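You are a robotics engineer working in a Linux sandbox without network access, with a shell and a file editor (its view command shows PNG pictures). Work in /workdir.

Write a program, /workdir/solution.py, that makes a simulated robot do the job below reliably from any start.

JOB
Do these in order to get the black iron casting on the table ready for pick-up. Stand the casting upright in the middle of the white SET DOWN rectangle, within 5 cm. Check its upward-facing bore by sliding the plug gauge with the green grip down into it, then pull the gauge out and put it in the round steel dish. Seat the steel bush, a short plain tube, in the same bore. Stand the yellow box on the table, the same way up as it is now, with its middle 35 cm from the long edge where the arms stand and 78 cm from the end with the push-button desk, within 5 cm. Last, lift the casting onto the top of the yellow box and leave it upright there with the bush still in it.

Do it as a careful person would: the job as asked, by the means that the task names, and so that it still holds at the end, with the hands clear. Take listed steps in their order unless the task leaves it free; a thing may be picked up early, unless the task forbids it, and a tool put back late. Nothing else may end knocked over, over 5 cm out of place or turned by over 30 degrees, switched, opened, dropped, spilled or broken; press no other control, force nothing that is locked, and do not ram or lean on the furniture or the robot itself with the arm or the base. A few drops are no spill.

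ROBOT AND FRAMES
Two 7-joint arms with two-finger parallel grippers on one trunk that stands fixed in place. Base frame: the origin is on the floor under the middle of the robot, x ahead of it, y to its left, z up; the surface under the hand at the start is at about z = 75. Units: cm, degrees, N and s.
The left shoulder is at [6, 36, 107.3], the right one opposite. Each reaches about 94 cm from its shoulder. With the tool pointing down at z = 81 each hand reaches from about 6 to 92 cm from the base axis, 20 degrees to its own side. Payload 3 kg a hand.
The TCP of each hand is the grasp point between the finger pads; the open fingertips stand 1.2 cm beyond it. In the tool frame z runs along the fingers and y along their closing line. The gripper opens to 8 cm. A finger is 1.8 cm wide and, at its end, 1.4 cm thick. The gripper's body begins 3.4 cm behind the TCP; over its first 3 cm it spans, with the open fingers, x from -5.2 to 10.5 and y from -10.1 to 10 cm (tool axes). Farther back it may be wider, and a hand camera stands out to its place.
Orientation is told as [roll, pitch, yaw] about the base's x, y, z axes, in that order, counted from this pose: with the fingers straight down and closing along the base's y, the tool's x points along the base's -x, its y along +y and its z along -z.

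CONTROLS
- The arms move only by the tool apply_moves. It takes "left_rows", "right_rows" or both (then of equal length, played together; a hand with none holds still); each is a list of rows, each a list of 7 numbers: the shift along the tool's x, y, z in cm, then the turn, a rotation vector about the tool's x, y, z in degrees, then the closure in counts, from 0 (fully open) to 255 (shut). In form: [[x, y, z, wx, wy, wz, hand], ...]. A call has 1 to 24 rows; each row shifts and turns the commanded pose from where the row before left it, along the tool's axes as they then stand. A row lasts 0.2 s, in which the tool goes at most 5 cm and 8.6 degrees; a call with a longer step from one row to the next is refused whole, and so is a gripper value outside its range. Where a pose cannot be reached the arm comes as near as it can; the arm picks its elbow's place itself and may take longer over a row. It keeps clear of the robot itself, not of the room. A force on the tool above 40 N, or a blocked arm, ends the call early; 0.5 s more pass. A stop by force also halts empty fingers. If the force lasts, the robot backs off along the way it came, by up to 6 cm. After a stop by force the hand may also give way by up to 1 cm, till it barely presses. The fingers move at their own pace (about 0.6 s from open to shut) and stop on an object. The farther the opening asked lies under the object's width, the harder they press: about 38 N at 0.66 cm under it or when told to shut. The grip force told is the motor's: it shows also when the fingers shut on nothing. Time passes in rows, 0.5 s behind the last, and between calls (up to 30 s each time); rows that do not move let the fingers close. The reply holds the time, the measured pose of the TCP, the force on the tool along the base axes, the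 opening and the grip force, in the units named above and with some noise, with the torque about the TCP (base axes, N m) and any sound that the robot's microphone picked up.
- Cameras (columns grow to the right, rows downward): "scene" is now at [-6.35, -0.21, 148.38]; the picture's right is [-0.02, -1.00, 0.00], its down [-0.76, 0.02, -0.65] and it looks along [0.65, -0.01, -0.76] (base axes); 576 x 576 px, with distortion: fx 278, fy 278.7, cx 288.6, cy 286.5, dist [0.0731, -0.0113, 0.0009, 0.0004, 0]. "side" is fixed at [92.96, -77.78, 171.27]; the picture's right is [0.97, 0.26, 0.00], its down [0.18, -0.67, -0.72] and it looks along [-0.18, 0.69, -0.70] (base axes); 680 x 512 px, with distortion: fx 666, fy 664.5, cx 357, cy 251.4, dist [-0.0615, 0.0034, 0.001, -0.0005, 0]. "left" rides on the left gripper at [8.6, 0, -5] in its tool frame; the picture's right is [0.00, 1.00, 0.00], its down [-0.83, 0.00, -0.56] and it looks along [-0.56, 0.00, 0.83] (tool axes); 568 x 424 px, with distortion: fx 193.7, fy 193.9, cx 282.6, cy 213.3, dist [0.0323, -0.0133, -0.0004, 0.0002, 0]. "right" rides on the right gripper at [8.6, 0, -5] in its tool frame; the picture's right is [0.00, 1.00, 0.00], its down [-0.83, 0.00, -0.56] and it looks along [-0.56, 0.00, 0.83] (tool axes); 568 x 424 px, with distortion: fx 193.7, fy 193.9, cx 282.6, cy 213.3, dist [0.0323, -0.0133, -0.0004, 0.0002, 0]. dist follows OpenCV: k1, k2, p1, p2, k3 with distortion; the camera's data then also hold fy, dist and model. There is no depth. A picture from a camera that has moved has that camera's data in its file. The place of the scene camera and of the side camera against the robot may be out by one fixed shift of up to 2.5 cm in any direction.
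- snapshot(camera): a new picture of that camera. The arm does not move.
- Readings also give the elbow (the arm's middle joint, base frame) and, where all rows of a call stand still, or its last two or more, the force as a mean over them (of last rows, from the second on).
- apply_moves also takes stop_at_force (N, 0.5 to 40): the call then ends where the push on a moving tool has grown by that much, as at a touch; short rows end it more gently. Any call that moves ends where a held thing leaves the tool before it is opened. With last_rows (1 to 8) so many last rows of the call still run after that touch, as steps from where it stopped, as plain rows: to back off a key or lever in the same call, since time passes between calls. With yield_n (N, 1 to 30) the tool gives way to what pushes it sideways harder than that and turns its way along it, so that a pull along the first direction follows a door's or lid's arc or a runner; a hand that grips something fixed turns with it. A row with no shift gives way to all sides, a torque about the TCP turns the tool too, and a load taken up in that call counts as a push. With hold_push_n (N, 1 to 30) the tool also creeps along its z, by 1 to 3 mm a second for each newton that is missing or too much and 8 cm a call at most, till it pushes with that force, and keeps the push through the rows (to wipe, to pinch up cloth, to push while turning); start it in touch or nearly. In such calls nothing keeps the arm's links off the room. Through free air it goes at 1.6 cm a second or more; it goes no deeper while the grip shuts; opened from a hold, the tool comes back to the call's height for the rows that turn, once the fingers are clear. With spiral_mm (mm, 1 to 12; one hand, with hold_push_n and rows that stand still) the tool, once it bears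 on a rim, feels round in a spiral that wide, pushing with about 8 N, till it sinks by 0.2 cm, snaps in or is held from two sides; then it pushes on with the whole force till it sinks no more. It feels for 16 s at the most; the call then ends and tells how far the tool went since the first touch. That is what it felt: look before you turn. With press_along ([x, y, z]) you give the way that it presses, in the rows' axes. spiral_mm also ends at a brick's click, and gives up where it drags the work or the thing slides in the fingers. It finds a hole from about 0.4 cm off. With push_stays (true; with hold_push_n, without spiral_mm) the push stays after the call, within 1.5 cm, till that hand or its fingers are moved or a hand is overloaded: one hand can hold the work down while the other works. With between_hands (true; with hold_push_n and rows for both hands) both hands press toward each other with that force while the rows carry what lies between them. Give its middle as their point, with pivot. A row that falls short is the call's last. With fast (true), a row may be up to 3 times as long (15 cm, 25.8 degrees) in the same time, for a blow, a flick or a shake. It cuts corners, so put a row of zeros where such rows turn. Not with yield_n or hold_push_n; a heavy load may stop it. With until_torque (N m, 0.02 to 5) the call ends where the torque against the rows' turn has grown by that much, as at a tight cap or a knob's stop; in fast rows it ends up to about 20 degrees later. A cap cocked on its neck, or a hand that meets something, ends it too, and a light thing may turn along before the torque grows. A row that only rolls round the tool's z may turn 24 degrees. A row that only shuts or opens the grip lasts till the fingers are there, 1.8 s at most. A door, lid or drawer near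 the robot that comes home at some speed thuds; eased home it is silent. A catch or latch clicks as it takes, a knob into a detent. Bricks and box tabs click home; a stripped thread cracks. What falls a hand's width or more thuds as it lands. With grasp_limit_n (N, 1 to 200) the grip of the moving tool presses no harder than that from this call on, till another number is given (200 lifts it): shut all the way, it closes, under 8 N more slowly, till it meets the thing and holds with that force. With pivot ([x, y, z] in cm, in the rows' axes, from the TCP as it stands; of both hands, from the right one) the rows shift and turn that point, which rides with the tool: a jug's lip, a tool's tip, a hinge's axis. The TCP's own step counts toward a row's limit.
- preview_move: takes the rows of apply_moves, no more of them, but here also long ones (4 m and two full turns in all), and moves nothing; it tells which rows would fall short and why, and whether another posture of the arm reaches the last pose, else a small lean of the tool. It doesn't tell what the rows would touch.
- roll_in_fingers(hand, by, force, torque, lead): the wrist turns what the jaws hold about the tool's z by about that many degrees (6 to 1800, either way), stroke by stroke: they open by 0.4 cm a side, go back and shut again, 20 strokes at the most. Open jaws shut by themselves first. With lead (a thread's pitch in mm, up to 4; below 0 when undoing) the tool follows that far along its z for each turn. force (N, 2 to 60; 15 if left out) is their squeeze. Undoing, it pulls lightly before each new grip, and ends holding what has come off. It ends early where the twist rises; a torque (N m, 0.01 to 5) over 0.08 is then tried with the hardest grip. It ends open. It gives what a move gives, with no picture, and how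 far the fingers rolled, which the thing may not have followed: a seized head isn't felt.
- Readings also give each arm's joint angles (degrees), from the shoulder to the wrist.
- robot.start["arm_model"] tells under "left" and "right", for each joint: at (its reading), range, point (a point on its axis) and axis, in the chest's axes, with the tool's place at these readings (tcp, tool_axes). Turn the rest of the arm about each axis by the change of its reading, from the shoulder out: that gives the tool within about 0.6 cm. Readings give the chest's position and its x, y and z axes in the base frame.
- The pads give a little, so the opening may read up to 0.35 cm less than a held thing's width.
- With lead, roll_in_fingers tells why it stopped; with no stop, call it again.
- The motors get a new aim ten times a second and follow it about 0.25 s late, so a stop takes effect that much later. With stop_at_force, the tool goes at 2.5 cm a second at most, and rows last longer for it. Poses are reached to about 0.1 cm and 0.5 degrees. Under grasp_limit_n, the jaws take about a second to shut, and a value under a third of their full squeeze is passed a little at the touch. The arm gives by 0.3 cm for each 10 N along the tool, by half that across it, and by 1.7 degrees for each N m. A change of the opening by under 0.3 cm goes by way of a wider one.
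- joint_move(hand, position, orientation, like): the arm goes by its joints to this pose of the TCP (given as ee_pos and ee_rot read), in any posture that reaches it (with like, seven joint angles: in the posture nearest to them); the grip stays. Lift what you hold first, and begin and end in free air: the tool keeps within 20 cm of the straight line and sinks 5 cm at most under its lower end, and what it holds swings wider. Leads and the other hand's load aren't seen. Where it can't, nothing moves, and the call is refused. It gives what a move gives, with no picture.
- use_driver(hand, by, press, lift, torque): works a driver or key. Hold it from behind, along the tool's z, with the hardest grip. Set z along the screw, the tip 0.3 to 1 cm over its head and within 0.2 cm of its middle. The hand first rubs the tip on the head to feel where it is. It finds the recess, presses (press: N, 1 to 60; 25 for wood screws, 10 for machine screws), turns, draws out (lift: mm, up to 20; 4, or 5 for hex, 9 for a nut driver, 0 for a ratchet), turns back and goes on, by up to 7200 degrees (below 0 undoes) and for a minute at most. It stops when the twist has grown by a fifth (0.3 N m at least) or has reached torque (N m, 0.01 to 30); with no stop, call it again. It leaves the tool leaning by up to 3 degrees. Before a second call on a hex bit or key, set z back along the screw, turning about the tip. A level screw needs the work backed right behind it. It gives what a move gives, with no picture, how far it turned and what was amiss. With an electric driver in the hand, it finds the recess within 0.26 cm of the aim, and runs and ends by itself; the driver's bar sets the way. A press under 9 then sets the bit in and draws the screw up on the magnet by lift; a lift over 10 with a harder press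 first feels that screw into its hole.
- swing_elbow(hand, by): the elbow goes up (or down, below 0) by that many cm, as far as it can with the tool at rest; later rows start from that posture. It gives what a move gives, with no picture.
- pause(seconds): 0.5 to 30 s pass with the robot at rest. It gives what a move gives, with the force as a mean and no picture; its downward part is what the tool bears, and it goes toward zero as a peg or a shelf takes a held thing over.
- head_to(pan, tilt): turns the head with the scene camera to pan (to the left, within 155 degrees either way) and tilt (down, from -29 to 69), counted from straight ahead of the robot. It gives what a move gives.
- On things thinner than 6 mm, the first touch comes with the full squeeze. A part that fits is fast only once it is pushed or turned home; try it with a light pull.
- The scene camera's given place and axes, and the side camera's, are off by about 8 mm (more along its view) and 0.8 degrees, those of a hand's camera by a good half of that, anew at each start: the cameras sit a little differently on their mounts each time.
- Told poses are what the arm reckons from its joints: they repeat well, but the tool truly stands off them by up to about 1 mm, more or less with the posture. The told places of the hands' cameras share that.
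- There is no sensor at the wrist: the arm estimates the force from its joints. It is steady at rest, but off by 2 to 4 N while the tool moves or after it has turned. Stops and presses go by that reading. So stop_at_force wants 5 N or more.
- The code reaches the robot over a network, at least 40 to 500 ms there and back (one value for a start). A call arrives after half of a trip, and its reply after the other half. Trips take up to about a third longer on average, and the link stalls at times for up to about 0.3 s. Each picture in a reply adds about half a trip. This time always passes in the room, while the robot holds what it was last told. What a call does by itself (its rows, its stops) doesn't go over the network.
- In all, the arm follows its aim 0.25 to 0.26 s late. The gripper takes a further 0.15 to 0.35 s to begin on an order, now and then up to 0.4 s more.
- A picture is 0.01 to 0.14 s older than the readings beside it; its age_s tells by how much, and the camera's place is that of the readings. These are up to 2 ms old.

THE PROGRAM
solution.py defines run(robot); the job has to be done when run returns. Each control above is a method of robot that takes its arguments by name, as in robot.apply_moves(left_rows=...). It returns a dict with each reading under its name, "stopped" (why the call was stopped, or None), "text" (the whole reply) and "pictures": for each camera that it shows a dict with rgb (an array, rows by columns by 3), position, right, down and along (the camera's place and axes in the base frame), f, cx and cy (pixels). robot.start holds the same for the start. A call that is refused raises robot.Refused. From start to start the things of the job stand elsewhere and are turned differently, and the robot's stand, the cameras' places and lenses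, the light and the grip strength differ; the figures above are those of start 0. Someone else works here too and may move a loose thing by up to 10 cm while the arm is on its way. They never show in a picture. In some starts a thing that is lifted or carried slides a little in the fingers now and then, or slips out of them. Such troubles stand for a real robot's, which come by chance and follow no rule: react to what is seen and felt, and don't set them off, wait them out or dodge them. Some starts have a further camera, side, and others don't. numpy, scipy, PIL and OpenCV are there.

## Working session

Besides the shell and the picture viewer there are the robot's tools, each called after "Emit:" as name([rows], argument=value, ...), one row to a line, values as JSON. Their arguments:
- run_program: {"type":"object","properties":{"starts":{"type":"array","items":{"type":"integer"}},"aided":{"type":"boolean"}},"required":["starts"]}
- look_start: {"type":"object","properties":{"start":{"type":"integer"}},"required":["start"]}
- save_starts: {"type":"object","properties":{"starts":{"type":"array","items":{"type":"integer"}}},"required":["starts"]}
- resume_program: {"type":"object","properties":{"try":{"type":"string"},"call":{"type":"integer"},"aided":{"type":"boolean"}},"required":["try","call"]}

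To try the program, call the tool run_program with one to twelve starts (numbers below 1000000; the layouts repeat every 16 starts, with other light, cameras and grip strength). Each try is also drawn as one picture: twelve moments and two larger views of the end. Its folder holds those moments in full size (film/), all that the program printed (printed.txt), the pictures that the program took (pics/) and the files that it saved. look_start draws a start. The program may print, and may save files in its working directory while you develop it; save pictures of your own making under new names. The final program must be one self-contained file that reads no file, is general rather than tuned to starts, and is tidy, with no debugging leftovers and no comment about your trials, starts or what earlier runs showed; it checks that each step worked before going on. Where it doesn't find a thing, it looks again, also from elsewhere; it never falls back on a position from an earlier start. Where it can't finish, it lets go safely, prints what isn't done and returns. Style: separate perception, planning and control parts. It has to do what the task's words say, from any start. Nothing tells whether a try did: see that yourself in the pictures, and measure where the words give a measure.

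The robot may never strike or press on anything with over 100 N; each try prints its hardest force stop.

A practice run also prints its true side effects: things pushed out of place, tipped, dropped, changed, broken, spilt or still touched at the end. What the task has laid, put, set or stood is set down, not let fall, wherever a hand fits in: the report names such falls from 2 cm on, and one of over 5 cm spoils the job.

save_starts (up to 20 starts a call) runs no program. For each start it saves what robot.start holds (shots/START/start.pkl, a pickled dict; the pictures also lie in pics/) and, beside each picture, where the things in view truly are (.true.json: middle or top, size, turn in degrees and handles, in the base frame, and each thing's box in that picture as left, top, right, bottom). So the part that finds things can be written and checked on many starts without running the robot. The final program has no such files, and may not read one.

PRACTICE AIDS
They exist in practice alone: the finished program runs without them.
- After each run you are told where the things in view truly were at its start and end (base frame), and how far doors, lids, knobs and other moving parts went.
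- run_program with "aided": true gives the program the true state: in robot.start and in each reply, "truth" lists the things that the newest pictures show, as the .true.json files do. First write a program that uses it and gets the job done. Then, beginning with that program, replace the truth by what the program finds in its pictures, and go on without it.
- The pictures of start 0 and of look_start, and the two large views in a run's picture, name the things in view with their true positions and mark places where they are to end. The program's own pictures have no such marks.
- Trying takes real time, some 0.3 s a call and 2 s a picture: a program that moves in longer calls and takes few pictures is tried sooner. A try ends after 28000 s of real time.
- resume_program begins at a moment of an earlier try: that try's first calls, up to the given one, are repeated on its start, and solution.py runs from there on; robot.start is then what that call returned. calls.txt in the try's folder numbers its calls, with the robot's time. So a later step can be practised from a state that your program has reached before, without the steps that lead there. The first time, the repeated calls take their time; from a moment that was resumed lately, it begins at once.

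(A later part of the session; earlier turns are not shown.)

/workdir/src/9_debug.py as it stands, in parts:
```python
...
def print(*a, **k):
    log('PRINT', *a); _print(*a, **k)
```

Emit:
run_program(starts=[124,125,126,127,128,129,130,131,132,133,134,135])

```text
start 124: the program ran to its end; ended at 455 s after 270 calls; force stops 0; side effects: none; picture: runs/053_start124/film.png
truly, at the start (base frame, cm): iron casting middle [43.7, -19.3, 79.9], turned 73.0 degrees; fixture table set-down area top [71.0, 27.0, 75.0], turned -180.0 degrees; plug gauge middle [55.9, 11.2, 80.2], turned -93.0 degrees; bore top [43.1, -22.8, 76.2], turned 73.0 degrees; steel parts dish middle [44.9, 28.4, 77.1], turned -143.0 degrees; steel bush middle [70.9, 8.6, 77.6], turned 75.0 degrees; yellow box middle [83.0, -29.4, 85.8], turned 0.0 degrees; fixture table top [93.0, 13.0, 75.0], turned -180.0 degrees
truly, at the end (base frame, cm): iron casting middle [70.7, -10.0, 101.5], turned 117.0 degrees; fixture table set-down area top [71.0, 27.0, 75.0], turned -180.0 degrees; plug gauge middle [45.1, 28.4, 81.6], turned -169.0 degrees; bore top [72.7, -12.9, 97.8], turned 117.0 degrees; steel parts dish middle [44.9, 28.4, 77.1], turned -143.0 degrees; steel bush middle [72.8, -12.9, 100.4], turned -2.0 degrees; yellow box middle [69.9, -10.1, 85.8], turned -1.0 degrees; fixture table top [93.0, 13.0, 75.0], turned -180.0 degrees
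truly, parts that move: outer green start button slides from 0 (shut) to 4 (open) mm: -0 at the start, -0 to -0 on the way, -0 at the end; blue reset button slides from 0 (shut) to 4 (open) mm: -0 at the start, -0 to -0 on the way, -0 at the end; red emergency stop slides from 0 (shut) to 8 (open) mm: 0 at the start, 0 to 0 on the way, 0 at the end; power switch turns from 0 (shut) to 90 (open) degrees: 90 at the start, 90 to 90 on the way, 90 at the end; pressure knob turns from 0 (shut) to 240 (open) degrees: 150 at the start, 150 to 150 on the way, 150 at the end; inner green start button slides from 0 (shut) to 4 (open) mm: -0 at the start, -0 to -0 on the way, -0 at the end
The job is done.

start 125: the program ran to its end; ended at 953 s after 468 calls; force stops 0; side effects: none; picture: runs/053_start125/film.png
truly, at the start (base frame, cm): iron casting middle [34.4, -5.4, 79.9], turned -75.0 degrees; fixture table set-down area top [61.0, 27.0, 75.0], turned 180.0 degrees; plug gauge middle [46.1, 13.7, 80.2], turned 92.0 degrees; bore top [33.1, -2.1, 76.2], turned -75.0 degrees; steel parts dish middle [36.5, 30.7, 77.1], turned 38.0 degrees; steel bush middle [53.8, -0.8, 77.6], turned 43.0 degrees; yellow box middle [74.2, -24.7, 85.8], turned -92.0 degrees; fixture table top [83.0, 13.0, 75.0], turned 180.0 degrees
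truly, at the end (base frame, cm): iron casting middle [59.8, -10.5, 101.5], turned -63.0 degrees; fixture table set-down area top [61.0, 27.0, 75.0], turned 180.0 degrees; plug gauge middle [36.6, 30.5, 81.6], turned 155.0 degrees; bore top [57.8, -7.6, 97.8], turned -63.0 degrees; steel parts dish middle [36.5, 30.7, 77.1], turned 38.0 degrees; steel bush middle [57.9, -7.6, 100.4], turned 172.0 degrees; yellow box middle [59.8, -9.8, 85.8], turned -93.0 degrees; fixture table top [83.0, 13.0, 75.0], turned 180.0 degrees
truly, parts that move: outer green start button slides from 0 (shut) to 4 (open) mm: -0 at the start, -0 to -0 on the way, -0 at the end; blue reset button slides from 0 (shut) to 4 (open) mm: -0 at the start, -0 to -0 on the way, -0 at the end; red emergency stop slides from 0 (shut) to 8 (open) mm: 0 at the start, 0 to 0 on the way, 0 at the end; power switch turns from 0 (shut) to 90 (open) degrees: 90 at the start, 90 to 90 on the way, 90 at the end; pressure knob turns from 0 (shut) to 240 (open) degrees: 150 at the start, 150 to 150 on the way, 150 at the end; inner green start button slides from 0 (shut) to 4 (open) mm: -0 at the start, -0 to -0 on the way, -0 at the end
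Setback: the gauge did not go down into the bore
Setback: the gauge did not go down into the bore
Setback: stopped in row 1 (left hand): the held thing left the tool; the commanded pose is now the measured one
The job is done.

start 126: the program ran to its end; ended at 430 s after 243 calls; force stops 0; side effects: none; picture: runs/053_start126/film.png
truly, at the start (base frame, cm): iron casting middle [39.1, -4.5, 79.9], turned 96.0 degrees; fixture table set-down area top [61.0, 17.0, 75.0], turned -180.0 degrees; plug gauge middle [46.4, 21.3, 80.2], turned -131.0 degrees; bore top [39.9, -7.9, 76.2], turned 96.0 degrees; steel parts dish middle [35.2, 41.1, 77.1], turned -135.0 degrees; steel bush middle [68.7, -2.3, 77.6], turned -22.0 degrees; yellow box middle [81.7, -30.1, 85.8], turned -91.0 degrees; fixture table top [83.0, 3.0, 75.0], turned -180.0 degrees
truly, at the end (base frame, cm): iron casting middle [59.9, -21.1, 101.5], turned 118.0 degrees; fixture table set-down area top [61.0, 17.0, 75.0], turned -180.0 degrees; plug gauge middle [35.4, 41.1, 81.6], turned 169.0 degrees; bore top [61.8, -24.0, 97.8], turned 118.0 degrees; steel parts dish middle [35.2, 41.1, 77.1], turned -135.0 degrees; steel bush middle [62.0, -23.9, 100.4], turned -69.0 degrees; yellow box middle [60.0, -20.2, 85.8], turned -92.0 degrees; fixture table top [83.0, 3.0, 75.0], turned -180.0 degrees; outer green start button middle [57.5, 48.7, 81.8], slid to -0.0 (shut 0.0, open 0.4); blue reset button middle [63.5, 48.7, 81.8], slid to -0.0 (shut 0.0, open 0.4); red emergency stop middle [70.5, 48.7, 83.6], slid to 0.0 (shut 0.0, open 0.8)
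truly, parts that move: outer green start button slides from 0 (shut) to 4 (open) mm: -0 at the start, -0 to -0 on the way, -0 at the end; blue reset button slides from 0 (shut) to 4 (open) mm: -0 at the start, -0 to -0 on the way, -0 at the end; red emergency stop slides from 0 (shut) to 8 (open) mm: 0 at the start, 0 to 0 on the way, 0 at the end; power switch turns from 0 (shut) to 90 (open) degrees: 90 at the start, 90 to 90 on the way, 90 at the end
The job is done.

start 127: the program ran to its end; ended at 429 s after 252 calls; force stops 0; side effects: none; picture: runs/053_start127/film.png
truly, at the start (base frame, cm): iron casting middle [36.1, 0.6, 79.9], turned 82.0 degrees; fixture table set-down area top [61.0, 22.0, 75.0], turned 180.0 degrees; plug gauge middle [38.6, 19.6, 80.2], turned 150.0 degrees; bore top [36.0, -2.9, 76.2], turned 82.0 degrees; steel parts dish middle [37.0, 34.2, 77.1], turned 121.0 degrees; steel bush middle [53.8, -10.3, 77.6], turned -44.0 degrees; yellow box middle [82.9, -31.1, 85.8], turned 179.0 degrees; fixture table top [83.0, 8.0, 75.0], turned 180.0 degrees
truly, at the end (base frame, cm): iron casting middle [59.2, -15.0, 101.5], turned 90.0 degrees; fixture table set-down area top [61.0, 22.0, 75.0], turned 180.0 degrees; plug gauge middle [36.7, 34.2, 81.6], turned -168.0 degrees; bore top [59.6, -18.5, 97.8], turned 90.0 degrees; steel parts dish middle [37.0, 34.2, 77.1], turned 121.0 degrees; steel bush middle [59.7, -18.5, 100.4], turned -105.0 degrees; yellow box middle [60.1, -14.9, 85.8], turned 180.0 degrees; fixture table top [83.0, 8.0, 75.0], turned 180.0 degrees; outer green start button middle [57.5, 53.7, 81.8], slid to -0.0 (shut 0.0, open 0.4); blue reset button middle [63.5, 53.7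, 81.8], slid to -0.0 (shut 0.0, open 0.4)
truly, parts that move: outer green start button slides from 0 (shut) to 4 (open) mm: -0 at the start, -0 to -0 on the way, -0 at the end; blue reset button slides from 0 (shut) to 4 (open) mm: -0 at the start, -0 to -0 on the way, -0 at the end; red emergency stop slides from 0 (shut) to 8 (open) mm: 0 at the start, 0 to 0 on the way, 0 at the end; marking punch slides from 0 (shut) to 52 (open) mm: 0 at the start, 0 to 0 on the way, 0 at the end; power switch turns from 0 (shut) to 90 (open) degrees: 90 at the start, 90 to 90 on the way, 90 at the end; pressure knob turns from 0 (shut) to 240 (open) degrees: 150 at the start, 150 to 150 on the way, 150 at the end
The job is done.

start 128: the program ran to its end; ended at 762 s after 439 calls; force stops 0; side effects: none; picture: runs/053_start128/film.png
truly, at the start (base frame, cm): iron casting middle [43.8, -7.3, 79.9], turned -53.0 degrees; fixture table set-down area top [66.0, 12.0, 75.0], turned 180.0 degrees; plug gauge middle [46.2, 7.0, 80.2], turned 77.0 degrees; bore top [41.4, -4.8, 76.2], turned -53.0 degrees; steel parts dish middle [43.7, 25.0, 77.1], turned 170.0 degrees; steel bush middle [57.4, -18.4, 77.6], turned 64.0 degrees; yellow box middle [83.9, -29.7, 85.8], turned 89.0 degrees; fixture table top [88.0, -2.0, 75.0], turned 180.0 degrees
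truly, at the end (base frame, cm): iron casting middle [65.0, -23.8, 101.5], turned -62.0 degrees; fixture table set-down area top [66.0, 12.0, 75.0], turned 180.0 degrees; plug gauge middle [43.6, 24.9, 81.6], turned 167.0 degrees; bore top [63.0, -20.9, 97.8], turned -62.0 degrees; steel parts dish middle [43.7, 25.0, 77.1], turned 170.0 degrees; steel bush middle [63.0, -21.0, 100.4], turned -82.0 degrees; yellow box middle [65.2, -24.8, 85.8], turned 88.0 degrees; fixture table top [88.0, -2.0, 75.0], turned 180.0 degrees; outer green start button middle [62.5, 43.7, 81.8], slid to -0.0 (shut 0.0, open 0.4); blue reset button middle [68.5, 43.7, 81.8], slid to -0.0 (shut 0.0, open 0.4)
truly, parts that move: outer green start button slides from 0 (shut) to 4 (open) mm: -0 at the start, -0 to -0 on the way, -0 at the end; blue reset button slides from 0 (shut) to 4 (open) mm: -0 at the start, -0 to -0 on the way, -0 at the end; red emergency stop slides from 0 (shut) to 8 (open) mm: 0 at the start, 0 to 0 on the way, 0 at the end; power switch turns from 0 (shut) to 90 (open) degrees: 90 at the start, 90 to 90 on the way, 90 at the end; marking punch slides from 0 (shut) to 52 (open) mm: 0 at the start, 0 to 0 on the way, 0 at the end
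Setback: stopped in row 8 (right hand): the held thing left the tool; the commanded pose is now the measured one
Setback: stopped in row 7 (right hand): the held thing left the tool; the commanded pose is now the measured one
Setback: stopped in row 1 (right hand): the held thing left the tool; the commanded pose is now the measured one
The job is done.

start 129: the program ran to its end; ended at 834 s after 517 calls; force stops 0; side effects: none; picture: runs/053_start129/film.png
truly, at the start (base frame, cm): iron casting middle [53.2, -23.8, 79.9], turned -111.0 degrees; fixture table set-down area top [66.0, 12.0, 75.0], turned -180.0 degrees; plug gauge middle [45.0, 11.5, 80.2], turned 77.0 degrees; bore top [54.1, -20.4, 76.2], turned -111.0 degrees; steel parts dish middle [41.0, 28.8, 77.1], turned -31.0 degrees; steel bush middle [75.6, -13.7, 77.6], turned 36.0 degrees; yellow box middle [78.0, -32.6, 85.8], turned 0.0 degrees; fixture table top [88.0, -2.0, 75.0], turned -180.0 degrees
truly, at the end (base frame, cm): iron casting middle [65.8, -25.1, 101.5], turned -60.0 degrees; fixture table set-down area top [66.0, 12.0, 75.0], turned -180.0 degrees; plug gauge middle [41.1, 28.8, 81.6], turned 139.0 degrees; bore top [63.7, -22.2, 97.8], turned -60.0 degrees; steel parts dish middle [41.0, 28.8, 77.1], turned -31.0 degrees; steel bush middle [63.8, -22.2, 100.4], turned 165.0 degrees; yellow box middle [64.9, -24.9, 85.8], turned 0.0 degrees; fixture table top [88.0, -2.0, 75.0], turned -180.0 degrees; outer green start button middle [62.5, 43.7, 81.8], slid to -0.0 (shut 0.0, open 0.4); blue reset button middle [68.5, 43.7, 81.8], slid to -0.0 (shut 0.0, open 0.4)
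truly, parts that move: outer green start button slides from 0 (shut) to 4 (open) mm: -0 at the start, -0 to -0 on the way, -0 at the end; blue reset button slides from 0 (shut) to 4 (open) mm: -0 at the start, -0 to -0 on the way, -0 at the end; red emergency stop slides from 0 (shut) to 8 (open) mm: 0 at the start, 0 to 0 on the way, 0 at the end; marking punch slides from 0 (shut) to 52 (open) mm: 0 at the start, 0 to 0 on the way, 0 at the end; power switch turns from 0 (shut) to 90 (open) degrees: 90 at the start, 90 to 90 on the way, 90 at the end; pressure knob turns from 0 (shut) to 240 (open) degrees: 150 at the start, 150 to 150 on the way, 150 at the end; inner green start button slides from 0 (shut) to 4 (open) mm: -0 at the start, -0 to -0 on the way, -0 at the end
Setback: stopped in row 1 (left hand): the held thing left the tool; the commanded pose is now the measured one
Setback: stopped in row 15 (right hand): the held thing left the tool; the commanded pose is now the measured one
Setback: stopped in row 1 (right hand): the held thing left the tool; the commanded pose is now the measured one
The job is done.

start 130: the program ran to its end; ended at 438 s after 248 calls; force stops 0; side effects: none; picture: runs/053_start130/film.png
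truly, at the start (base frame, cm): iron casting middle [51.6, -10.9, 79.9], turned 166.0 degrees; fixture table set-down area top [66.0, 12.0, 75.0], turned 180.0 degrees; plug gauge middle [49.6, 17.7, 80.2], turned -98.0 degrees; bore top [55.1, -11.4, 76.2], turned 166.0 degrees; steel parts dish middle [45.5, 31.0, 77.1], turned -124.0 degrees; steel bush middle [68.2, -1.4, 77.6], turned -152.0 degrees; yellow box middle [83.0, -36.9, 85.8], turned 2.0 degrees; fixture table top [88.0, -2.0, 75.0], turned 180.0 degrees
truly, at the end (base frame, cm): iron casting middle [66.2, -24.4, 101.5], turned 122.0 degrees; fixture table set-down area top [66.0, 12.0, 75.0], turned 180.0 degrees; plug gauge middle [45.5, 30.9, 81.6], turned -172.0 degrees; bore top [68.4, -27.2, 97.8], turned 122.0 degrees; steel parts dish middle [45.5, 31.0, 77.1], turned -124.0 degrees; steel bush middle [68.4, -27.2, 100.4], turned 179.0 degrees; yellow box middle [65.4, -24.4, 85.8], turned 2.0 degrees; fixture table top [88.0, -2.0, 75.0], turned 180.0 degrees; outer green start button middle [62.5, 43.7, 81.8], slid to -0.0 (shut 0.0, open 0.4); blue reset button middle [68.5, 43.7, 81.8], slid to -0.0 (shut 0.0, open 0.4)
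truly, parts that move: outer green start button slides from 0 (shut) to 4 (open) mm: -0 at the start, -0 to -0 on the way, -0 at the end; blue reset button slides from 0 (shut) to 4 (open) mm: -0 at the start, -0 to -0 on the way, -0 at the end; red emergency stop slides from 0 (shut) to 8 (open) mm: 0 at the start, 0 to 0 on the way, 0 at the end; power switch turns from 0 (shut) to 90 (open) degrees: 90 at the start, 90 to 90 on the way, 90 at the end
The job is done.

start 131: the program ran to its end; ended at 478 s after 281 calls; force stops 0; side effects: none; picture: runs/053_start131/film.png
truly, at the start (base frame, cm): iron casting middle [50.4, -27.7, 79.9], turned 81.0 degrees; fixture table set-down area top [61.0, 17.0, 75.0], turned 180.0 degrees; plug gauge middle [46.6, 7.5, 80.2], turned 87.0 degrees; bore top [50.2, -31.2, 76.2], turned 81.0 degrees; steel parts dish middle [32.7, 10.7, 77.1], turned -153.0 degrees; steel bush middle [58.8, 2.7, 77.6], turned 114.0 degrees; yellow box middle [73.0, -28.4, 85.8], turned 0.0 degrees; fixture table top [83.0, 3.0, 75.0], turned 180.0 degrees
truly, at the end (base frame, cm): iron casting middle [61.2, -19.6, 101.5], turned 89.0 degrees; fixture table set-down area top [61.0, 17.0, 75.0], turned 180.0 degrees; plug gauge middle [32.7, 10.7, 81.6], turned 162.0 degrees; bore top [61.5, -23.1, 97.8], turned 89.0 degrees; steel parts dish middle [32.7, 10.7, 77.1], turned -153.0 degrees; steel bush middle [61.6, -23.1, 100.4], turned -127.0 degrees; yellow box middle [60.2, -19.9, 85.8], turned -1.0 degrees; fixture table top [83.0, 3.0, 75.0], turned 180.0 degrees; outer green start button middle [57.5, 48.7, 81.8], slid to -0.0 (shut 0.0, open 0.4); blue reset button middle [63.5, 48.7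, 81.8], slid to -0.0 (shut 0.0, open 0.4); red emergency stop middle [70.5, 48.7, 83.6], slid to 0.0 (shut 0.0, open 0.8)
truly, parts that move: outer green start button slides from 0 (shut) to 4 (open) mm: -0 at the start, -0 to -0 on the way, -0 at the end; blue reset button slides from 0 (shut) to 4 (open) mm: -0 at the start, -0 to -0 on the way, -0 at the end; red emergency stop slides from 0 (shut) to 8 (open) mm: 0 at the start, 0 to 0 on the way, 0 at the end; power switch turns from 0 (shut) to 90 (open) degrees: 90 at the start, 90 to 90 on the way, 90 at the end; pressure knob turns from 0 (shut) to 240 (open) degrees: 150 at the start, 150 to 150 on the way, 150 at the end
The job is done.

start 132: the program ran to its end; ended at 699 s after 373 calls; force stops 1, the hardest at 40 N; side effects: none; picture: runs/053_start132/film.png
truly, at the start (base frame, cm): iron casting middle [36.1, -23.7, 79.9], turned 27.0 degrees; fixture table set-down area top [61.0, 17.0, 75.0], turned -180.0 degrees; plug gauge middle [44.5, 17.2, 80.2], turned -152.0 degrees; bore top [33.2, -25.6, 76.2], turned 27.0 degrees; steel parts dish middle [37.5, 30.6, 77.1], turned -178.0 degrees; steel bush middle [71.7, -6.2, 77.6], turned 110.0 degrees; yellow box middle [71.9, -29.0, 85.8], turned -1.0 degrees; fixture table top [83.0, 3.0, 75.0], turned -180.0 degrees
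truly, at the end (base frame, cm): iron casting middle [61.2, -19.8, 101.5], turned -91.0 degrees; fixture table set-down area top [61.0, 17.0, 75.0], turned -180.0 degrees; plug gauge middle [37.1, 30.8, 81.6], turned -116.0 degrees; bore top [60.9, -16.3, 97.8], turned -91.0 degrees; steel parts dish middle [37.5, 30.6, 77.1], turned -178.0 degrees; steel bush middle [60.9, -16.3, 100.4], turned -142.0 degrees; yellow box middle [60.2, -19.9, 85.8], turned -1.0 degrees; fixture table top [83.0, 3.0, 75.0], turned -180.0 degrees; outer green start button middle [57.5, 48.7, 81.8], slid to -0.0 (shut 0.0, open 0.4); blue reset button middle [63.5, 48.7, 81.8], slid to -0.0 (shut 0.0, open 0.4); red emergency stop middle [70.5, 48.7, 83.6], slid to 0.0 (shut 0.0, open 0.8)
truly, parts that move: outer green start button slides from 0 (shut) to 4 (open) mm: -0 at the start, -0 to -0 on the way, -0 at the end; blue reset button slides from 0 (shut) to 4 (open) mm: -0 at the start, -0 to -0 on the way, -0 at the end; red emergency stop slides from 0 (shut) to 8 (open) mm: 0 at the start, 0 to 0 on the way, 0 at the end; power switch turns from 0 (shut) to 90 (open) degrees: 90 at the start, 90 to 90 on the way, 90 at the end
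Setback: stopped in row 1 (left hand): the held thing left the tool; the commanded pose is now the measured one
Setback: stopped in row 5 (left hand): the force on the tool passed its limit at 40 N (the readings are from after the stop); the
The job is done.

start 133: the program ran to its end; ended at 493 s after 270 calls; force stops 0; side effects: none; picture: runs/053_start133/film.png
truly, at the start (base frame, cm): iron casting middle [46.3, 7.2, 79.9], turned -100.0 degrees; fixture table set-down area top [61.0, 22.0, 75.0], turned 180.0 degrees; plug gauge middle [34.0, 2.5, 80.2], turned -103.0 degrees; bore top [46.5, 10.7, 76.2], turned -100.0 degrees; steel parts dish middle [32.4, 25.5, 77.1], turned -91.0 degrees; steel bush middle [78.3, 3.0, 77.6], turned 69.0 degrees; yellow box middle [81.4, -34.9, 85.8], turned 180.0 degrees; fixture table top [83.0, 8.0, 75.0], turned 180.0 degrees
truly, at the end (base frame, cm): iron casting middle [59.1, -15.2, 101.5], turned -91.0 degrees; fixture table set-down area top [61.0, 22.0, 75.0], turned 180.0 degrees; plug gauge middle [32.3, 25.4, 81.6], turned -43.0 degrees; bore top [58.8, -11.6, 97.8], turned -91.0 degrees; steel parts dish middle [32.4, 25.5, 77.1], turned -91.0 degrees; steel bush middle [58.8, -11.7, 100.4], turned 128.0 degrees; yellow box middle [60.0, -15.0, 85.8], turned 180.0 degrees; fixture table top [83.0, 8.0, 75.0], turned 180.0 degrees; outer green start button middle [57.5, 53.7, 81.8], slid to -0.0 (shut 0.0, open 0.4); blue reset button middle [63.5, 53.7, 81.8], slid to -0.0 (shut 0.0, open 0.4)
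truly, parts that move: outer green start button slides from 0 (shut) to 4 (open) mm: -0 at the start, -0 to -0 on the way, -0 at the end; blue reset button slides from 0 (shut) to 4 (open) mm: -0 at the start, -0 to -0 on the way, -0 at the end; red emergency stop slides from 0 (shut) to 8 (open) mm: 0 at the start, 0 to 0 on the way, 0 at the end; marking punch slides from 0 (shut) to 52 (open) mm: 0 at the start, 0 to 0 on the way, 0 at the end; power switch turns from 0 (shut) to 90 (open) degrees: 90 at the start, 90 to 90 on the way, 90 at the end; pressure knob turns from 0 (shut) to 240 (open) degrees: 150 at the start, 150 to 150 on the way, 150 at the end; red air valve turns from 0 (shut) to 90 (open) degrees: 90 at the start, 90 to 90 on the way, 90 at the end
The job is done.

start 134: the program ran to its end; ended at 436 s after 249 calls; force stops 0; side effects: none; picture: runs/053_start134/film.png
truly, at the start (base frame, cm): iron casting middle [43.0, -6.2, 79.9], turned -90.0 degrees; fixture table set-down area top [61.0, 12.0, 75.0], turned -180.0 degrees; plug gauge middle [50.4, 16.0, 80.2], turned -73.0 degrees; bore top [42.6, -2.7, 76.2], turned -90.0 degrees; steel parts dish middle [34.1, 26.5, 77.1], turned -142.0 degrees; steel bush middle [68.5, -4.2, 77.6], turned -21.0 degrees; yellow box middle [73.0, -27.2, 85.8], turned 0.0 degrees; fixture table top [83.0, -2.0, 75.0], turned -180.0 degrees
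truly, at the end (base frame, cm): iron casting middle [60.8, -25.1, 101.5], turned -90.0 degrees; fixture table set-down area top [61.0, 12.0, 75.0], turned -180.0 degrees; plug gauge middle [33.9, 26.6, 81.6], turned -26.0 degrees; bore top [60.4, -21.6, 97.8], turned -90.0 degrees; steel parts dish middle [34.1, 26.5, 77.1], turned -142.0 degrees; steel bush middle [60.3, -21.6, 100.4], turned 113.0 degrees; yellow box middle [59.9, -25.0, 85.8], turned -1.0 degrees; fixture table top [83.0, -2.0, 75.0], turned -180.0 degrees; outer green start button middle [57.5, 43.7, 81.8], slid to -0.0 (shut 0.0, open 0.4); blue reset button middle [63.5, 43.7, 81.8], slid to -0.0 (shut 0.0, open 0.4); red emergency stop middle [70.5, 43.7, 83.6], slid to 0.0 (shut 0.0, open 0.8)
truly, parts that move: outer green start button slides from 0 (shut) to 4 (open) mm: -0 at the start, -0 to -0 on the way, -0 at the end; blue reset button slides from 0 (shut) to 4 (open) mm: -0 at the start, -0 to -0 on the way, -0 at the end; red emergency stop slides from 0 (shut) to 8 (open) mm: 0 at the start, 0 to 0 on the way, 0 at the end; power switch turns from 0 (shut) to 90 (open) degrees: 90 at the start, 90 to 90 on the way, 90 at the end; pressure knob turns from 0 (shut) to 240 (open) degrees: 150 at the start, 150 to 150 on the way, 150 at the end
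The job is done.

start 135: the program ran to its end; ended at 439 s after 245 calls; force stops 0; side effects: none; picture: runs/053_start135/film.png
truly, at the start (base frame, cm): iron casting middle [44.9, -9.5, 79.9], turned 142.0 degrees; fixture table set-down area top [56.0, 12.0, 75.0], turned -180.0 degrees; plug gauge middle [43.0, 16.0, 80.2], turned -154.0 degrees; bore top [47.9, -11.3, 76.2], turned 142.0 degrees; steel parts dish middle [37.7, 41.4, 77.1], turned -42.0 degrees; steel bush middle [61.2, -10.3, 77.6], turned -88.0 degrees; yellow box middle [68.0, -27.8, 85.8], turned 0.0 degrees; fixture table top [78.0, -2.0, 75.0], turned -180.0 degrees
truly, at the end (base frame, cm): iron casting middle [56.0, -24.3, 101.5], turned 90.0 degrees; fixture table set-down area top [56.0, 12.0, 75.0], turned -180.0 degrees; plug gauge middle [37.6, 41.3, 81.6], turned 131.0 degrees; bore top [56.4, -27.8, 97.8], turned 90.0 degrees; steel parts dish middle [37.7, 41.4, 77.1], turned -42.0 degrees; steel bush middle [56.5, -27.8, 100.4], turned -132.0 degrees; yellow box middle [55.1, -24.7, 85.8], turned -1.0 degrees; fixture table top [78.0, -2.0, 75.0], turned -180.0 degrees; outer green start button middle [52.5, 43.7, 81.8], slid to -0.0 (shut 0.0, open 0.4); blue reset button middle [58.5, 43.7, 81.8], slid to -0.0 (shut 0.0, open 0.4); red emergency stop middle [65.5, 43.7, 83.6], slid to 0.0 (shut 0.0, open 0.8); power switch middle [72.5, 43.7, 82.4], turned to 90.0 degrees (shut 0.0, open 90.0)
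truly, parts that move: outer green start button slides from 0 (shut) to 4 (open) mm: -0 at the start, -0 to -0 on the way, -0 at the end; blue reset button slides from 0 (shut) to 4 (open) mm: -0 at the start, -0 to -0 on the way, -0 at the end; red emergency stop slides from 0 (shut) to 8 (open) mm: 0 at the start, 0 to 0 on the way, 0 at the end; power switch turns from 0 (shut) to 90 (open) degrees: 90 at the start, 90 to 90 on the way, 90 at the end; inner green start button slides from 0 (shut) to 4 (open) mm: -0 at the start, -0 to -0 on the way, -0 at the end
The job is done.
```

```bash
cd /workdir; md5sum solution.py runs/053_start124/solution.py runs/053_start135/solution.py; ls runs/053_start125 runs/053_start125/film; ls runs/053_start125/pics | grep png | tr '\n' ' '; echo; cat runs/053_start125/printed.txt; echo; cat runs/053_start132/printed.txt; ls runs/053_start125/pics | grep -v png | head -5
```

```text
f6e9250ebff2401b86d11bc57080a94a  solution.py
f6e9250ebff2401b86d11bc57080a94a  runs/053_start124/solution.py
f6e9250ebff2401b86d11bc57080a94a  runs/053_start135/solution.py
runs/053_start125:
calls.txt
film
film.png
pics
printed.txt
solution.py

runs/053_start125/film:
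00_0s.png
01_36s.png
02_70s.png
03_115s.png
04_145s.png
05_215s.png
06_279s.png
07_400s.png
08_520s.png
09_725s.png
10_848s.png
11_953s.png
000_left.png 000_right.png 000_scene.png 000_side.png 001_scene.png 012_left.png 015_left.png 019_left.png 022_left.png 030_right.png 033_right.png 037_right.png 040_right.png 044_right.png 048_right.png 060_left.png 061_right.png 065_left.png 066_right.png 097_left.png 100_left.png 109_left.png 111_left.png 120_left.png 155_left.png 158_left.png 165_left.png 168_left.png 171_left.png 174_left.png 181_right.png 184_right.png 187_right.png 190_right.png 194_right.png 197_right.png 205_left.png 207_left.png 215_left.png 247_left.png 251_left.png 257_left.png 260_left.png 263_left.png 266_left.png 273_right.png 276_right.png 279_right.png 282_right.png 285_right.png 288_right.png 296_left.png 298_left.png 314_left.png 317_left.png 320_left.png 323_left.png 329_right.png 333_right.png 336_right.png 339_right.png 342_right.png 345_right.png 353_left.png 355_left.png 363_left.png 373_left.png 380_left.png 383_left.png 392_left.png 394_left.png 401_left.png 418_right.png 421_right.png 428_left.png 442_right.png 445_right.png 454_left.png 455_right.png 458_left.png 459_right.png 484_left.png 487_left.png 490_left.png 493_left.png 499_right.png 502_right.png 505_right.png 508_right.png 511_right.png 514_right.png 
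Setback: the gauge did not go down into the bore
Setback: the gauge did not go down into the bore
Setback: stopped in row 1 (left hand): the held thing left the tool; the commanded pose is now the measured one
The job is done.

Setback: stopped in row 1 (left hand): the held thing left the tool; the commanded pose is now the measured one
Setback: stopped in row 5 (left hand): the force on the tool passed its limit at 40 N (the readings are from after the stop); the
The job is done.
000_left.json
000_right.json
000_scene.json
000_side.json
001_scene.json
```

View /workdir/runs/053_start125/film.png

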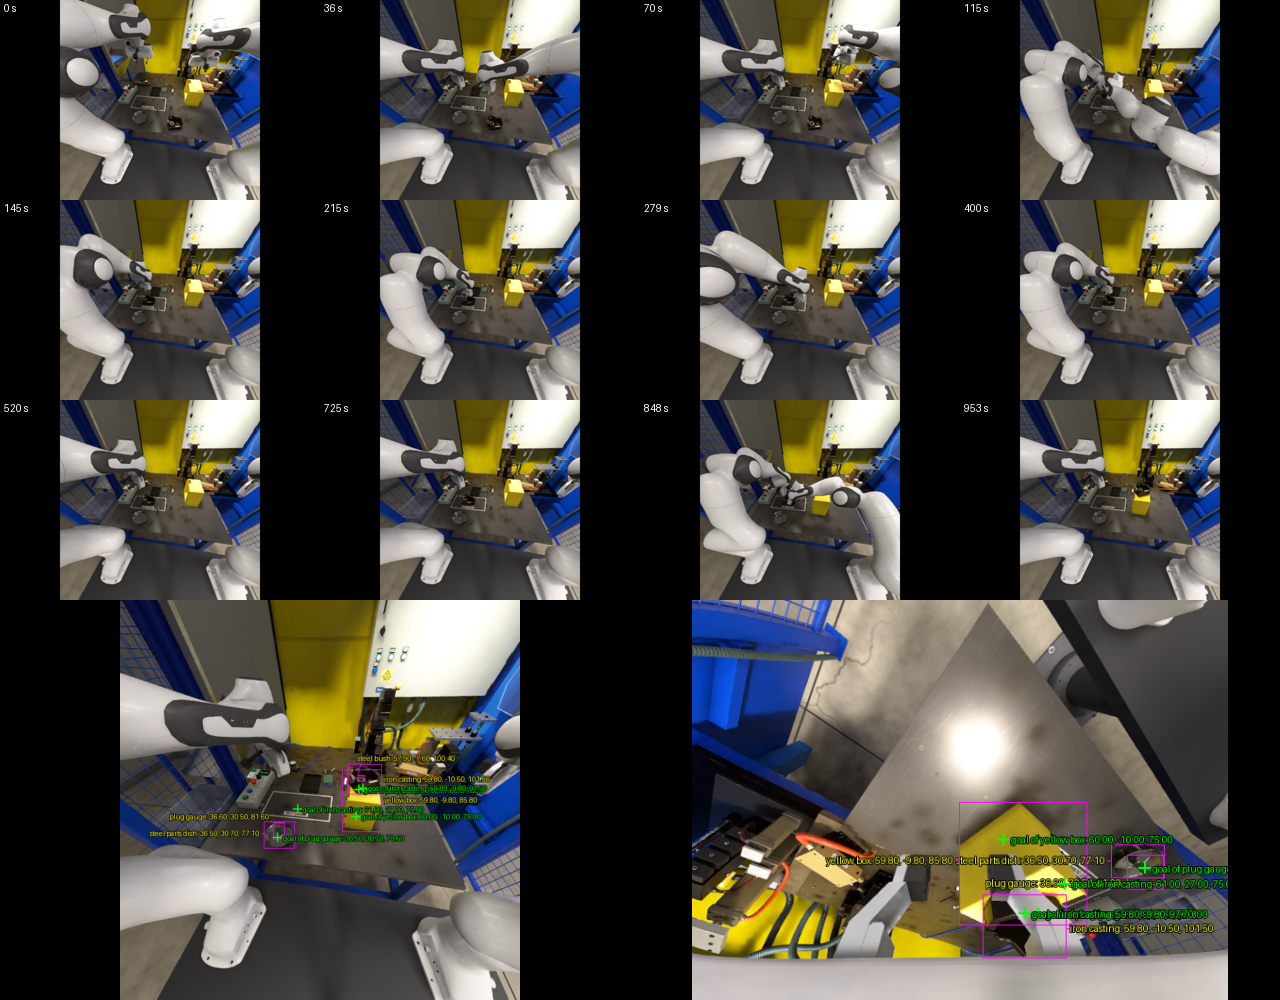

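View /workdir/runs/053_start132/film.png

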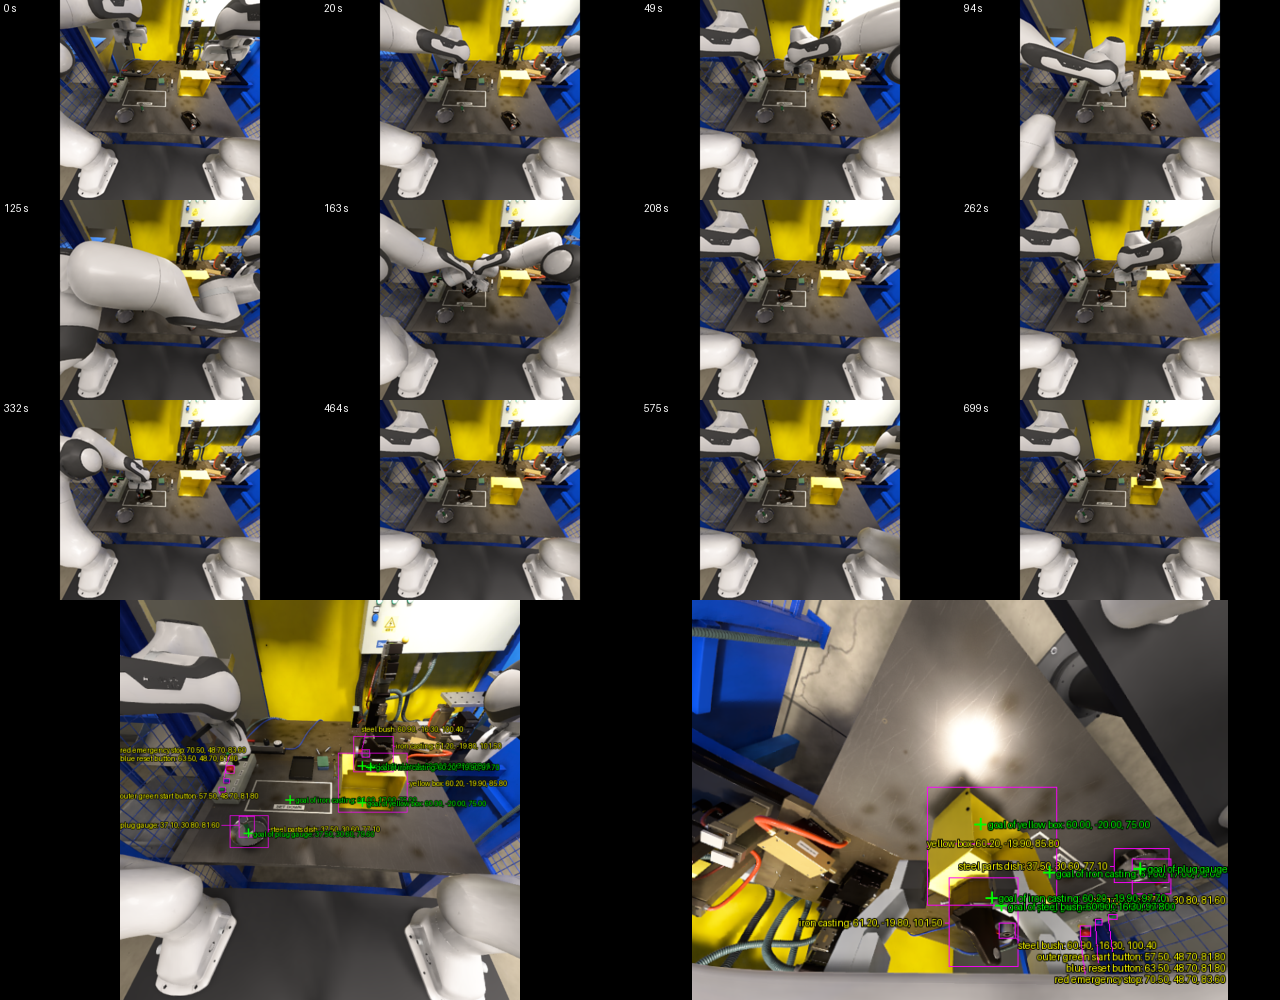

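```bash
cd /workdir; cp solution.py final_053.py; awk '($1>=118 && $1<=146) || ($1>=362 && $1<=374)' runs/053_start125/calls.txt | tr '\n' ';'; cat > solution.py <<'EOF'
def run(robot):
    print(robot.start['stopped']); print('\n'.join(l for l in robot.start['text'].split('\n') if not l.startswith(('right', 'chest', 'head', 'left_elbow', 'left joints'))))
EOF
```

```text
118 266.7 s preview_move;119 270.7 s apply_moves;120 271.7 s apply_moves;121 273.8 s apply_moves;122 275.8 s apply_moves;123 278.2 s apply_moves;124 278.5 s preview_move;125 280.8 s apply_moves;126 281.1 s snapshot;127 281.6 s preview_move;128 285.0 s apply_moves;129 285.2 s snapshot;130 285.9 s preview_move;131 291.0 s apply_moves;132 292.2 s joint_move;133 292.5 s preview_move;134 296.6 s apply_moves;135 296.8 s snapshot;136 297.2 s preview_move;137 300.1 s apply_moves;138 300.4 s snapshot;139 300.8 s preview_move;140 304.2 s apply_moves;141 304.5 s snapshot;142 304.9 s preview_move;143 307.9 s apply_moves;144 308.1 s snapshot;145 308.6 s preview_move;146 312.8 s apply_moves;362 755.9 s apply_moves;363 758.3 s apply_moves;364 762.2 s apply_moves;365 764.0 s apply_moves;366 766.0 s apply_moves;367 766.3 s preview_move;368 770.1 s apply_moves;369 771.5 s joint_move;370 771.9 s preview_move;371 774.2 s apply_moves;372 774.5 s snapshot;373 775.0 s preview_move;374 778.4 s apply_moves;
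```

```bash
cd /workdir; python - <<'EOF'
import os,re
d='runs/053_start125/'
calls=[l.split() for l in open(d+'calls.txt')]
snaps=[int(c[0]) for c in calls if c[3]=='snapshot']
pics=sorted(f for f in os.listdir(d+'pics') if f.endswith('png') and not f.startswith('000'))
print(len(snaps),len(pics))
m=dict(zip([p[:3] for p in pics],snaps))
for p,n in (('120',28),('215',28),('363',10)):
    print(p, ' '.join(f'{c[0]}:{c[1]}' + ('' if c[3]=='apply_moves' else c[3][:4]) for c in calls[m[p]-1:m[p]+n]))
EOF
```

```text
87 87
120 98:179.8snap 99:181.0 100:181.9 101:183.1 102:187.8 103:189.4 104:196.1 105:197.6 106:214.8 107:216.2 108:222.4 109:223.9 110:230.5 111:232.0 112:249.2 113:250.7 114:256.5 115:258.1 116:264.5 117:266.1 118:266.7prev 119:270.7 120:271.7 121:273.8 122:275.8 123:278.2 124:278.5prev 125:280.8 126:281.1snap
215 181:377.8snap 182:379.0 183:380.0 184:381.3 185:382.9 186:400.1 187:401.7 188:419.0 189:420.6 190:434.9 191:436.4 192:443.7 193:445.2 194:450.1 195:451.6 196:456.3 197:457.8 198:465.1 199:466.6 200:471.8 201:473.3 202:474.1prev 203:478.1 204:479.1 205:481.5 206:483.5 207:485.8 208:486.2prev 209:488.5
363 320:677.4snap 321:678.6 322:679.5 323:680.7 324:686.3 325:688.1 326:690.1 327:690.5prev 328:693.3 329:693.6snap 330:694.8
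```

Emit:
resume_program(try="053_start125", call=103)

```text
start 125: the program ran to its end; ended at 190 s after 0 calls; force stops 0; side effects: plug gauge is still touched; picture: runs/054_start125/film.png
truly, at the start (base frame, cm): iron casting middle [34.4, -5.4, 79.9], turned -75.0 degrees; fixture table set-down area top [61.0, 27.0, 75.0], turned 180.0 degrees; plug gauge middle [46.1, 13.7, 80.2], turned 92.0 degrees; bore top [33.1, -2.1, 76.2], turned -75.0 degrees; steel parts dish middle [36.5, 30.7, 77.1], turned 38.0 degrees; steel bush middle [53.8, -0.8, 77.6], turned 43.0 degrees; yellow box middle [74.2, -24.7, 85.8], turned -92.0 degrees; fixture table top [83.0, 13.0, 75.0], turned 180.0 degrees
truly, at the end (base frame, cm): iron casting middle [61.2, 27.1, 79.9], turned -90.0 degrees; fixture table set-down area top [61.0, 27.0, 75.0], turned 180.0 degrees; plug gauge middle [60.8, 30.6, 81.4], turned 116.0 degrees; bore top [60.8, 30.6, 76.2], turned -90.0 degrees; steel parts dish middle [36.5, 30.7, 77.1], turned 38.0 degrees; steel bush middle [53.8, -0.8, 77.6], turned 43.0 degrees; yellow box middle [74.2, -24.7, 85.8], turned -92.0 degrees; fixture table top [83.0, 13.0, 75.0], turned 180.0 degrees; bush tray middle [82.5, 22.7, 76.1], turned 180.0 degrees; blue reset button middle [63.5, 58.7, 81.8], slid to -0.0 (shut 0.0, open 0.4); outer green start button middle [57.5, 58.7, 81.8], slid to -0.0 (shut 0.0, open 0.4); red emergency stop middle [70.5, 58.7, 83.6], slid to 0.0 (shut 0.0, open 0.8); power switch middle [77.5, 58.7, 82.4], turned to 90.0 degrees (shut 0.0, open 90.0); sponge middle [86.5, 10.7, 76.6]; spanner middle [83.5, 3.4, 75.4], turned -177.0 degrees; washer middle [75.0, -2.3, 75.1],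 turned 180.0 degrees
truly, parts that move: outer green start button slides from 0 (shut) to 4 (open) mm: -0 at the start, -0 to -0 on the way, -0 at the end; blue reset button slides from 0 (shut) to 4 (open) mm: -0 at the start, -0 to -0 on the way, -0 at the end; red emergency stop slides from 0 (shut) to 8 (open) mm: 0 at the start, 0 to 0 on the way, 0 at the end; power switch turns from 0 (shut) to 90 (open) degrees: 90 at the start, 90 to 90 on the way, 90 at the end; pressure knob turns from 0 (shut) to 240 (open) degrees: 150 at the start, 150 to 150 on the way, 150 at the end; inner green start button slides from 0 (shut) to 4 (open) mm: -0 at the start, -0 to -0 on the way, -0 at the end
stopped in row 4 (left hand): the force on the tool changed by as much as was asked; the commanded pose now lies on the row's line, as far along as the tool got
clock: 189.4
left_ee_pos: [60.83, 30.53, 87.63]
left_ee_rot: [0.1, 11.9, -30.0]
left_wrist_force: [-0.1, 1.7, -2.0]
left_torque: [-0.19, -0.07, 0.05]
left_gripper_width: 3.05
left_finger_force: 42.4
left_joint angles: [6.0, 21.6, 0.9, 118.2, -6.4, 51.3, -18.7]
stopped in row 4 (left hand): the force on the tool changed by as much as was asked; the commanded pose now lies on the row's line, as far along as the tool got
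```

Emit:
resume_program(try="053_start125", call=116)

```text
start 125: the program ran to its end; ended at 265 s after 0 calls; force stops 0; side effects: plug gauge is still touched; picture: runs/055_start125/film.png
truly, at the start (base frame, cm): iron casting middle [34.4, -5.4, 79.9], turned -75.0 degrees; fixture table set-down area top [61.0, 27.0, 75.0], turned 180.0 degrees; plug gauge middle [46.1, 13.7, 80.2], turned 92.0 degrees; bore top [33.1, -2.1, 76.2], turned -75.0 degrees; steel parts dish middle [36.5, 30.7, 77.1], turned 38.0 degrees; steel bush middle [53.8, -0.8, 77.6], turned 43.0 degrees; yellow box middle [74.2, -24.7, 85.8], turned -92.0 degrees; fixture table top [83.0, 13.0, 75.0], turned 180.0 degrees
truly, at the end (base frame, cm): iron casting middle [60.7, 27.1, 79.9], turned -88.0 degrees; fixture table set-down area top [61.0, 27.0, 75.0], turned 180.0 degrees; plug gauge middle [60.2, 30.6, 81.4], turned 120.0 degrees; bore top [60.2, 30.6, 76.2], turned -88.0 degrees; steel parts dish middle [36.5, 30.7, 77.1], turned 38.0 degrees; steel bush middle [53.8, -0.8, 77.6], turned 43.0 degrees; yellow box middle [74.2, -24.7, 85.8], turned -92.0 degrees; fixture table top [83.0, 13.0, 75.0], turned 180.0 degrees; bush tray middle [82.5, 22.7, 76.1], turned 180.0 degrees; outer green start button middle [57.5, 58.7, 81.8], slid to -0.0 (shut 0.0, open 0.4); blue reset button middle [63.5, 58.7, 81.8], slid to -0.0 (shut 0.0, open 0.4); red emergency stop middle [70.5, 58.7, 83.6], slid to 0.0 (shut 0.0, open 0.8); power switch middle [77.5, 58.7, 82.4], turned to 90.0 degrees (shut 0.0, open 90.0); sponge middle [86.5, 10.7, 76.6]; spanner middle [83.5, 3.4, 75.4], turned -177.0 degrees; washer middle [75.0, -2.3, 75.1],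 turned 180.0 degrees
truly, parts that move: blue reset button slides from 0 (shut) to 4 (open) mm: -0 at the start, -0 to -0 on the way, -0 at the end; outer green start button slides from 0 (shut) to 4 (open) mm: -0 at the start, -0 to -0 on the way, -0 at the end; red emergency stop slides from 0 (shut) to 8 (open) mm: 0 at the start, 0 to 0 on the way, 0 at the end; power switch turns from 0 (shut) to 90 (open) degrees: 90 at the start, 90 to 90 on the way, 90 at the end
stopped in row 12 (left hand): it sank and bears again, or is held from two sides; the commanded pose is now the measured one
clock: 264.5
left_ee_pos: [60.23, 30.52, 87.57]
left_ee_rot: [1.1, 11.6, -25.6]
left_wrist_force: [0.6, 3.1, -4.0]
left_mean force: [-1.65, 2.27, 3.91]
left_torque: [-0.33, 0.11, 0.09]
left_gripper_width: 3.05
left_finger_force: 41.7
left_joint angles: [6.0, 20.7, 0.9, 119.8, -6.5, 50.3, -14.1]
the left tool went since the first touch: [0.05, 0.02, -0.01]
stopped in row 12 (left hand): it sank and bears again, or is held from two sides; the commanded pose is now the measured one
```

Emit:
resume_program(try="053_start125", call=324)

```text
start 125: the program ran to its end; ended at 762 s after 0 calls; force stops 0; side effects: plug gauge was dropped, not set down; plug gauge was let fall 9 cm into its place; picture: runs/056_start125/film.png
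truly, at the start (base frame, cm): iron casting middle [34.4, -5.4, 79.9], turned -75.0 degrees; fixture table set-down area top [61.0, 27.0, 75.0], turned 180.0 degrees; plug gauge middle [46.1, 13.7, 80.2], turned 92.0 degrees; bore top [33.1, -2.1, 76.2], turned -75.0 degrees; steel parts dish middle [36.5, 30.7, 77.1], turned 38.0 degrees; steel bush middle [53.8, -0.8, 77.6], turned 43.0 degrees; yellow box middle [74.2, -24.7, 85.8], turned -92.0 degrees; fixture table top [83.0, 13.0, 75.0], turned 180.0 degrees
truly, at the end (base frame, cm): iron casting middle [61.9, 26.1, 79.9], turned -99.0 degrees; plug gauge middle [44.9, 8.4, 76.6], turned 163.0 degrees; bore top [62.0, 29.7, 76.2], turned -99.0 degrees; steel parts dish middle [36.5, 30.7, 77.1], turned 38.0 degrees; steel bush middle [53.8, -0.8, 77.6], turned 43.0 degrees; yellow box middle [74.2, -24.7, 85.8], turned -92.0 degrees; fixture table top [83.0, 13.0, 75.0], turned 180.0 degrees; bush tray middle [82.5, 22.7, 76.1], turned 180.0 degrees; outer green start button middle [57.5, 58.7, 81.8], slid to -0.0 (shut 0.0, open 0.4); blue reset button middle [63.5, 58.7, 81.8], slid to -0.0 (shut 0.0, open 0.4); red emergency stop middle [70.5, 58.7, 83.6], slid to 0.0 (shut 0.0, open 0.8); power switch middle [77.5, 58.7, 82.4], turned to 90.0 degrees (shut 0.0, open 90.0); sponge middle [86.5, 10.7, 76.6]; spanner middle [83.5, 3.4, 75.4], turned -177.0 degrees; washer middle [75.0, -2.3, 75.1], turned 180.0 degrees; marker pen middle [85.5, -1.8, 75.9], turned 176.0 degrees
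truly, parts that move: outer green start button slides from 0 (shut) to 4 (open) mm: -0 at the start, -0 to -0 on the way, -0 at the end; blue reset button slides from 0 (shut) to 4 (open) mm: -0 at the start, -0 to -0 on the way, -0 at the end; red emergency stop slides from 0 (shut) to 8 (open) mm: 0 at the start, 0 to 0 on the way, 0 at the end; power switch turns from 0 (shut) to 90 (open) degrees: 90 at the start, 90 to 90 on the way, 90 at the end; pressure knob turns from 0 (shut) to 240 (open) degrees: 150 at the start, 150 to 150 on the way, 150 at the end
None
clock: 762.4
left_ee_pos: [59.91, 30.5, 86.12]
left_ee_rot: [0.0, 12.0, -30.0]
left_wrist_force: [0.2, -0.4, -1.0]
left_torque: [0.09, 0.14, -0.03]
left_gripper_width: 0.0
left_finger_force: 32.9
left_joint angles: [5.1, 22.2, 1.9, 120.2, -7.1, 49.0, -17.9]
```

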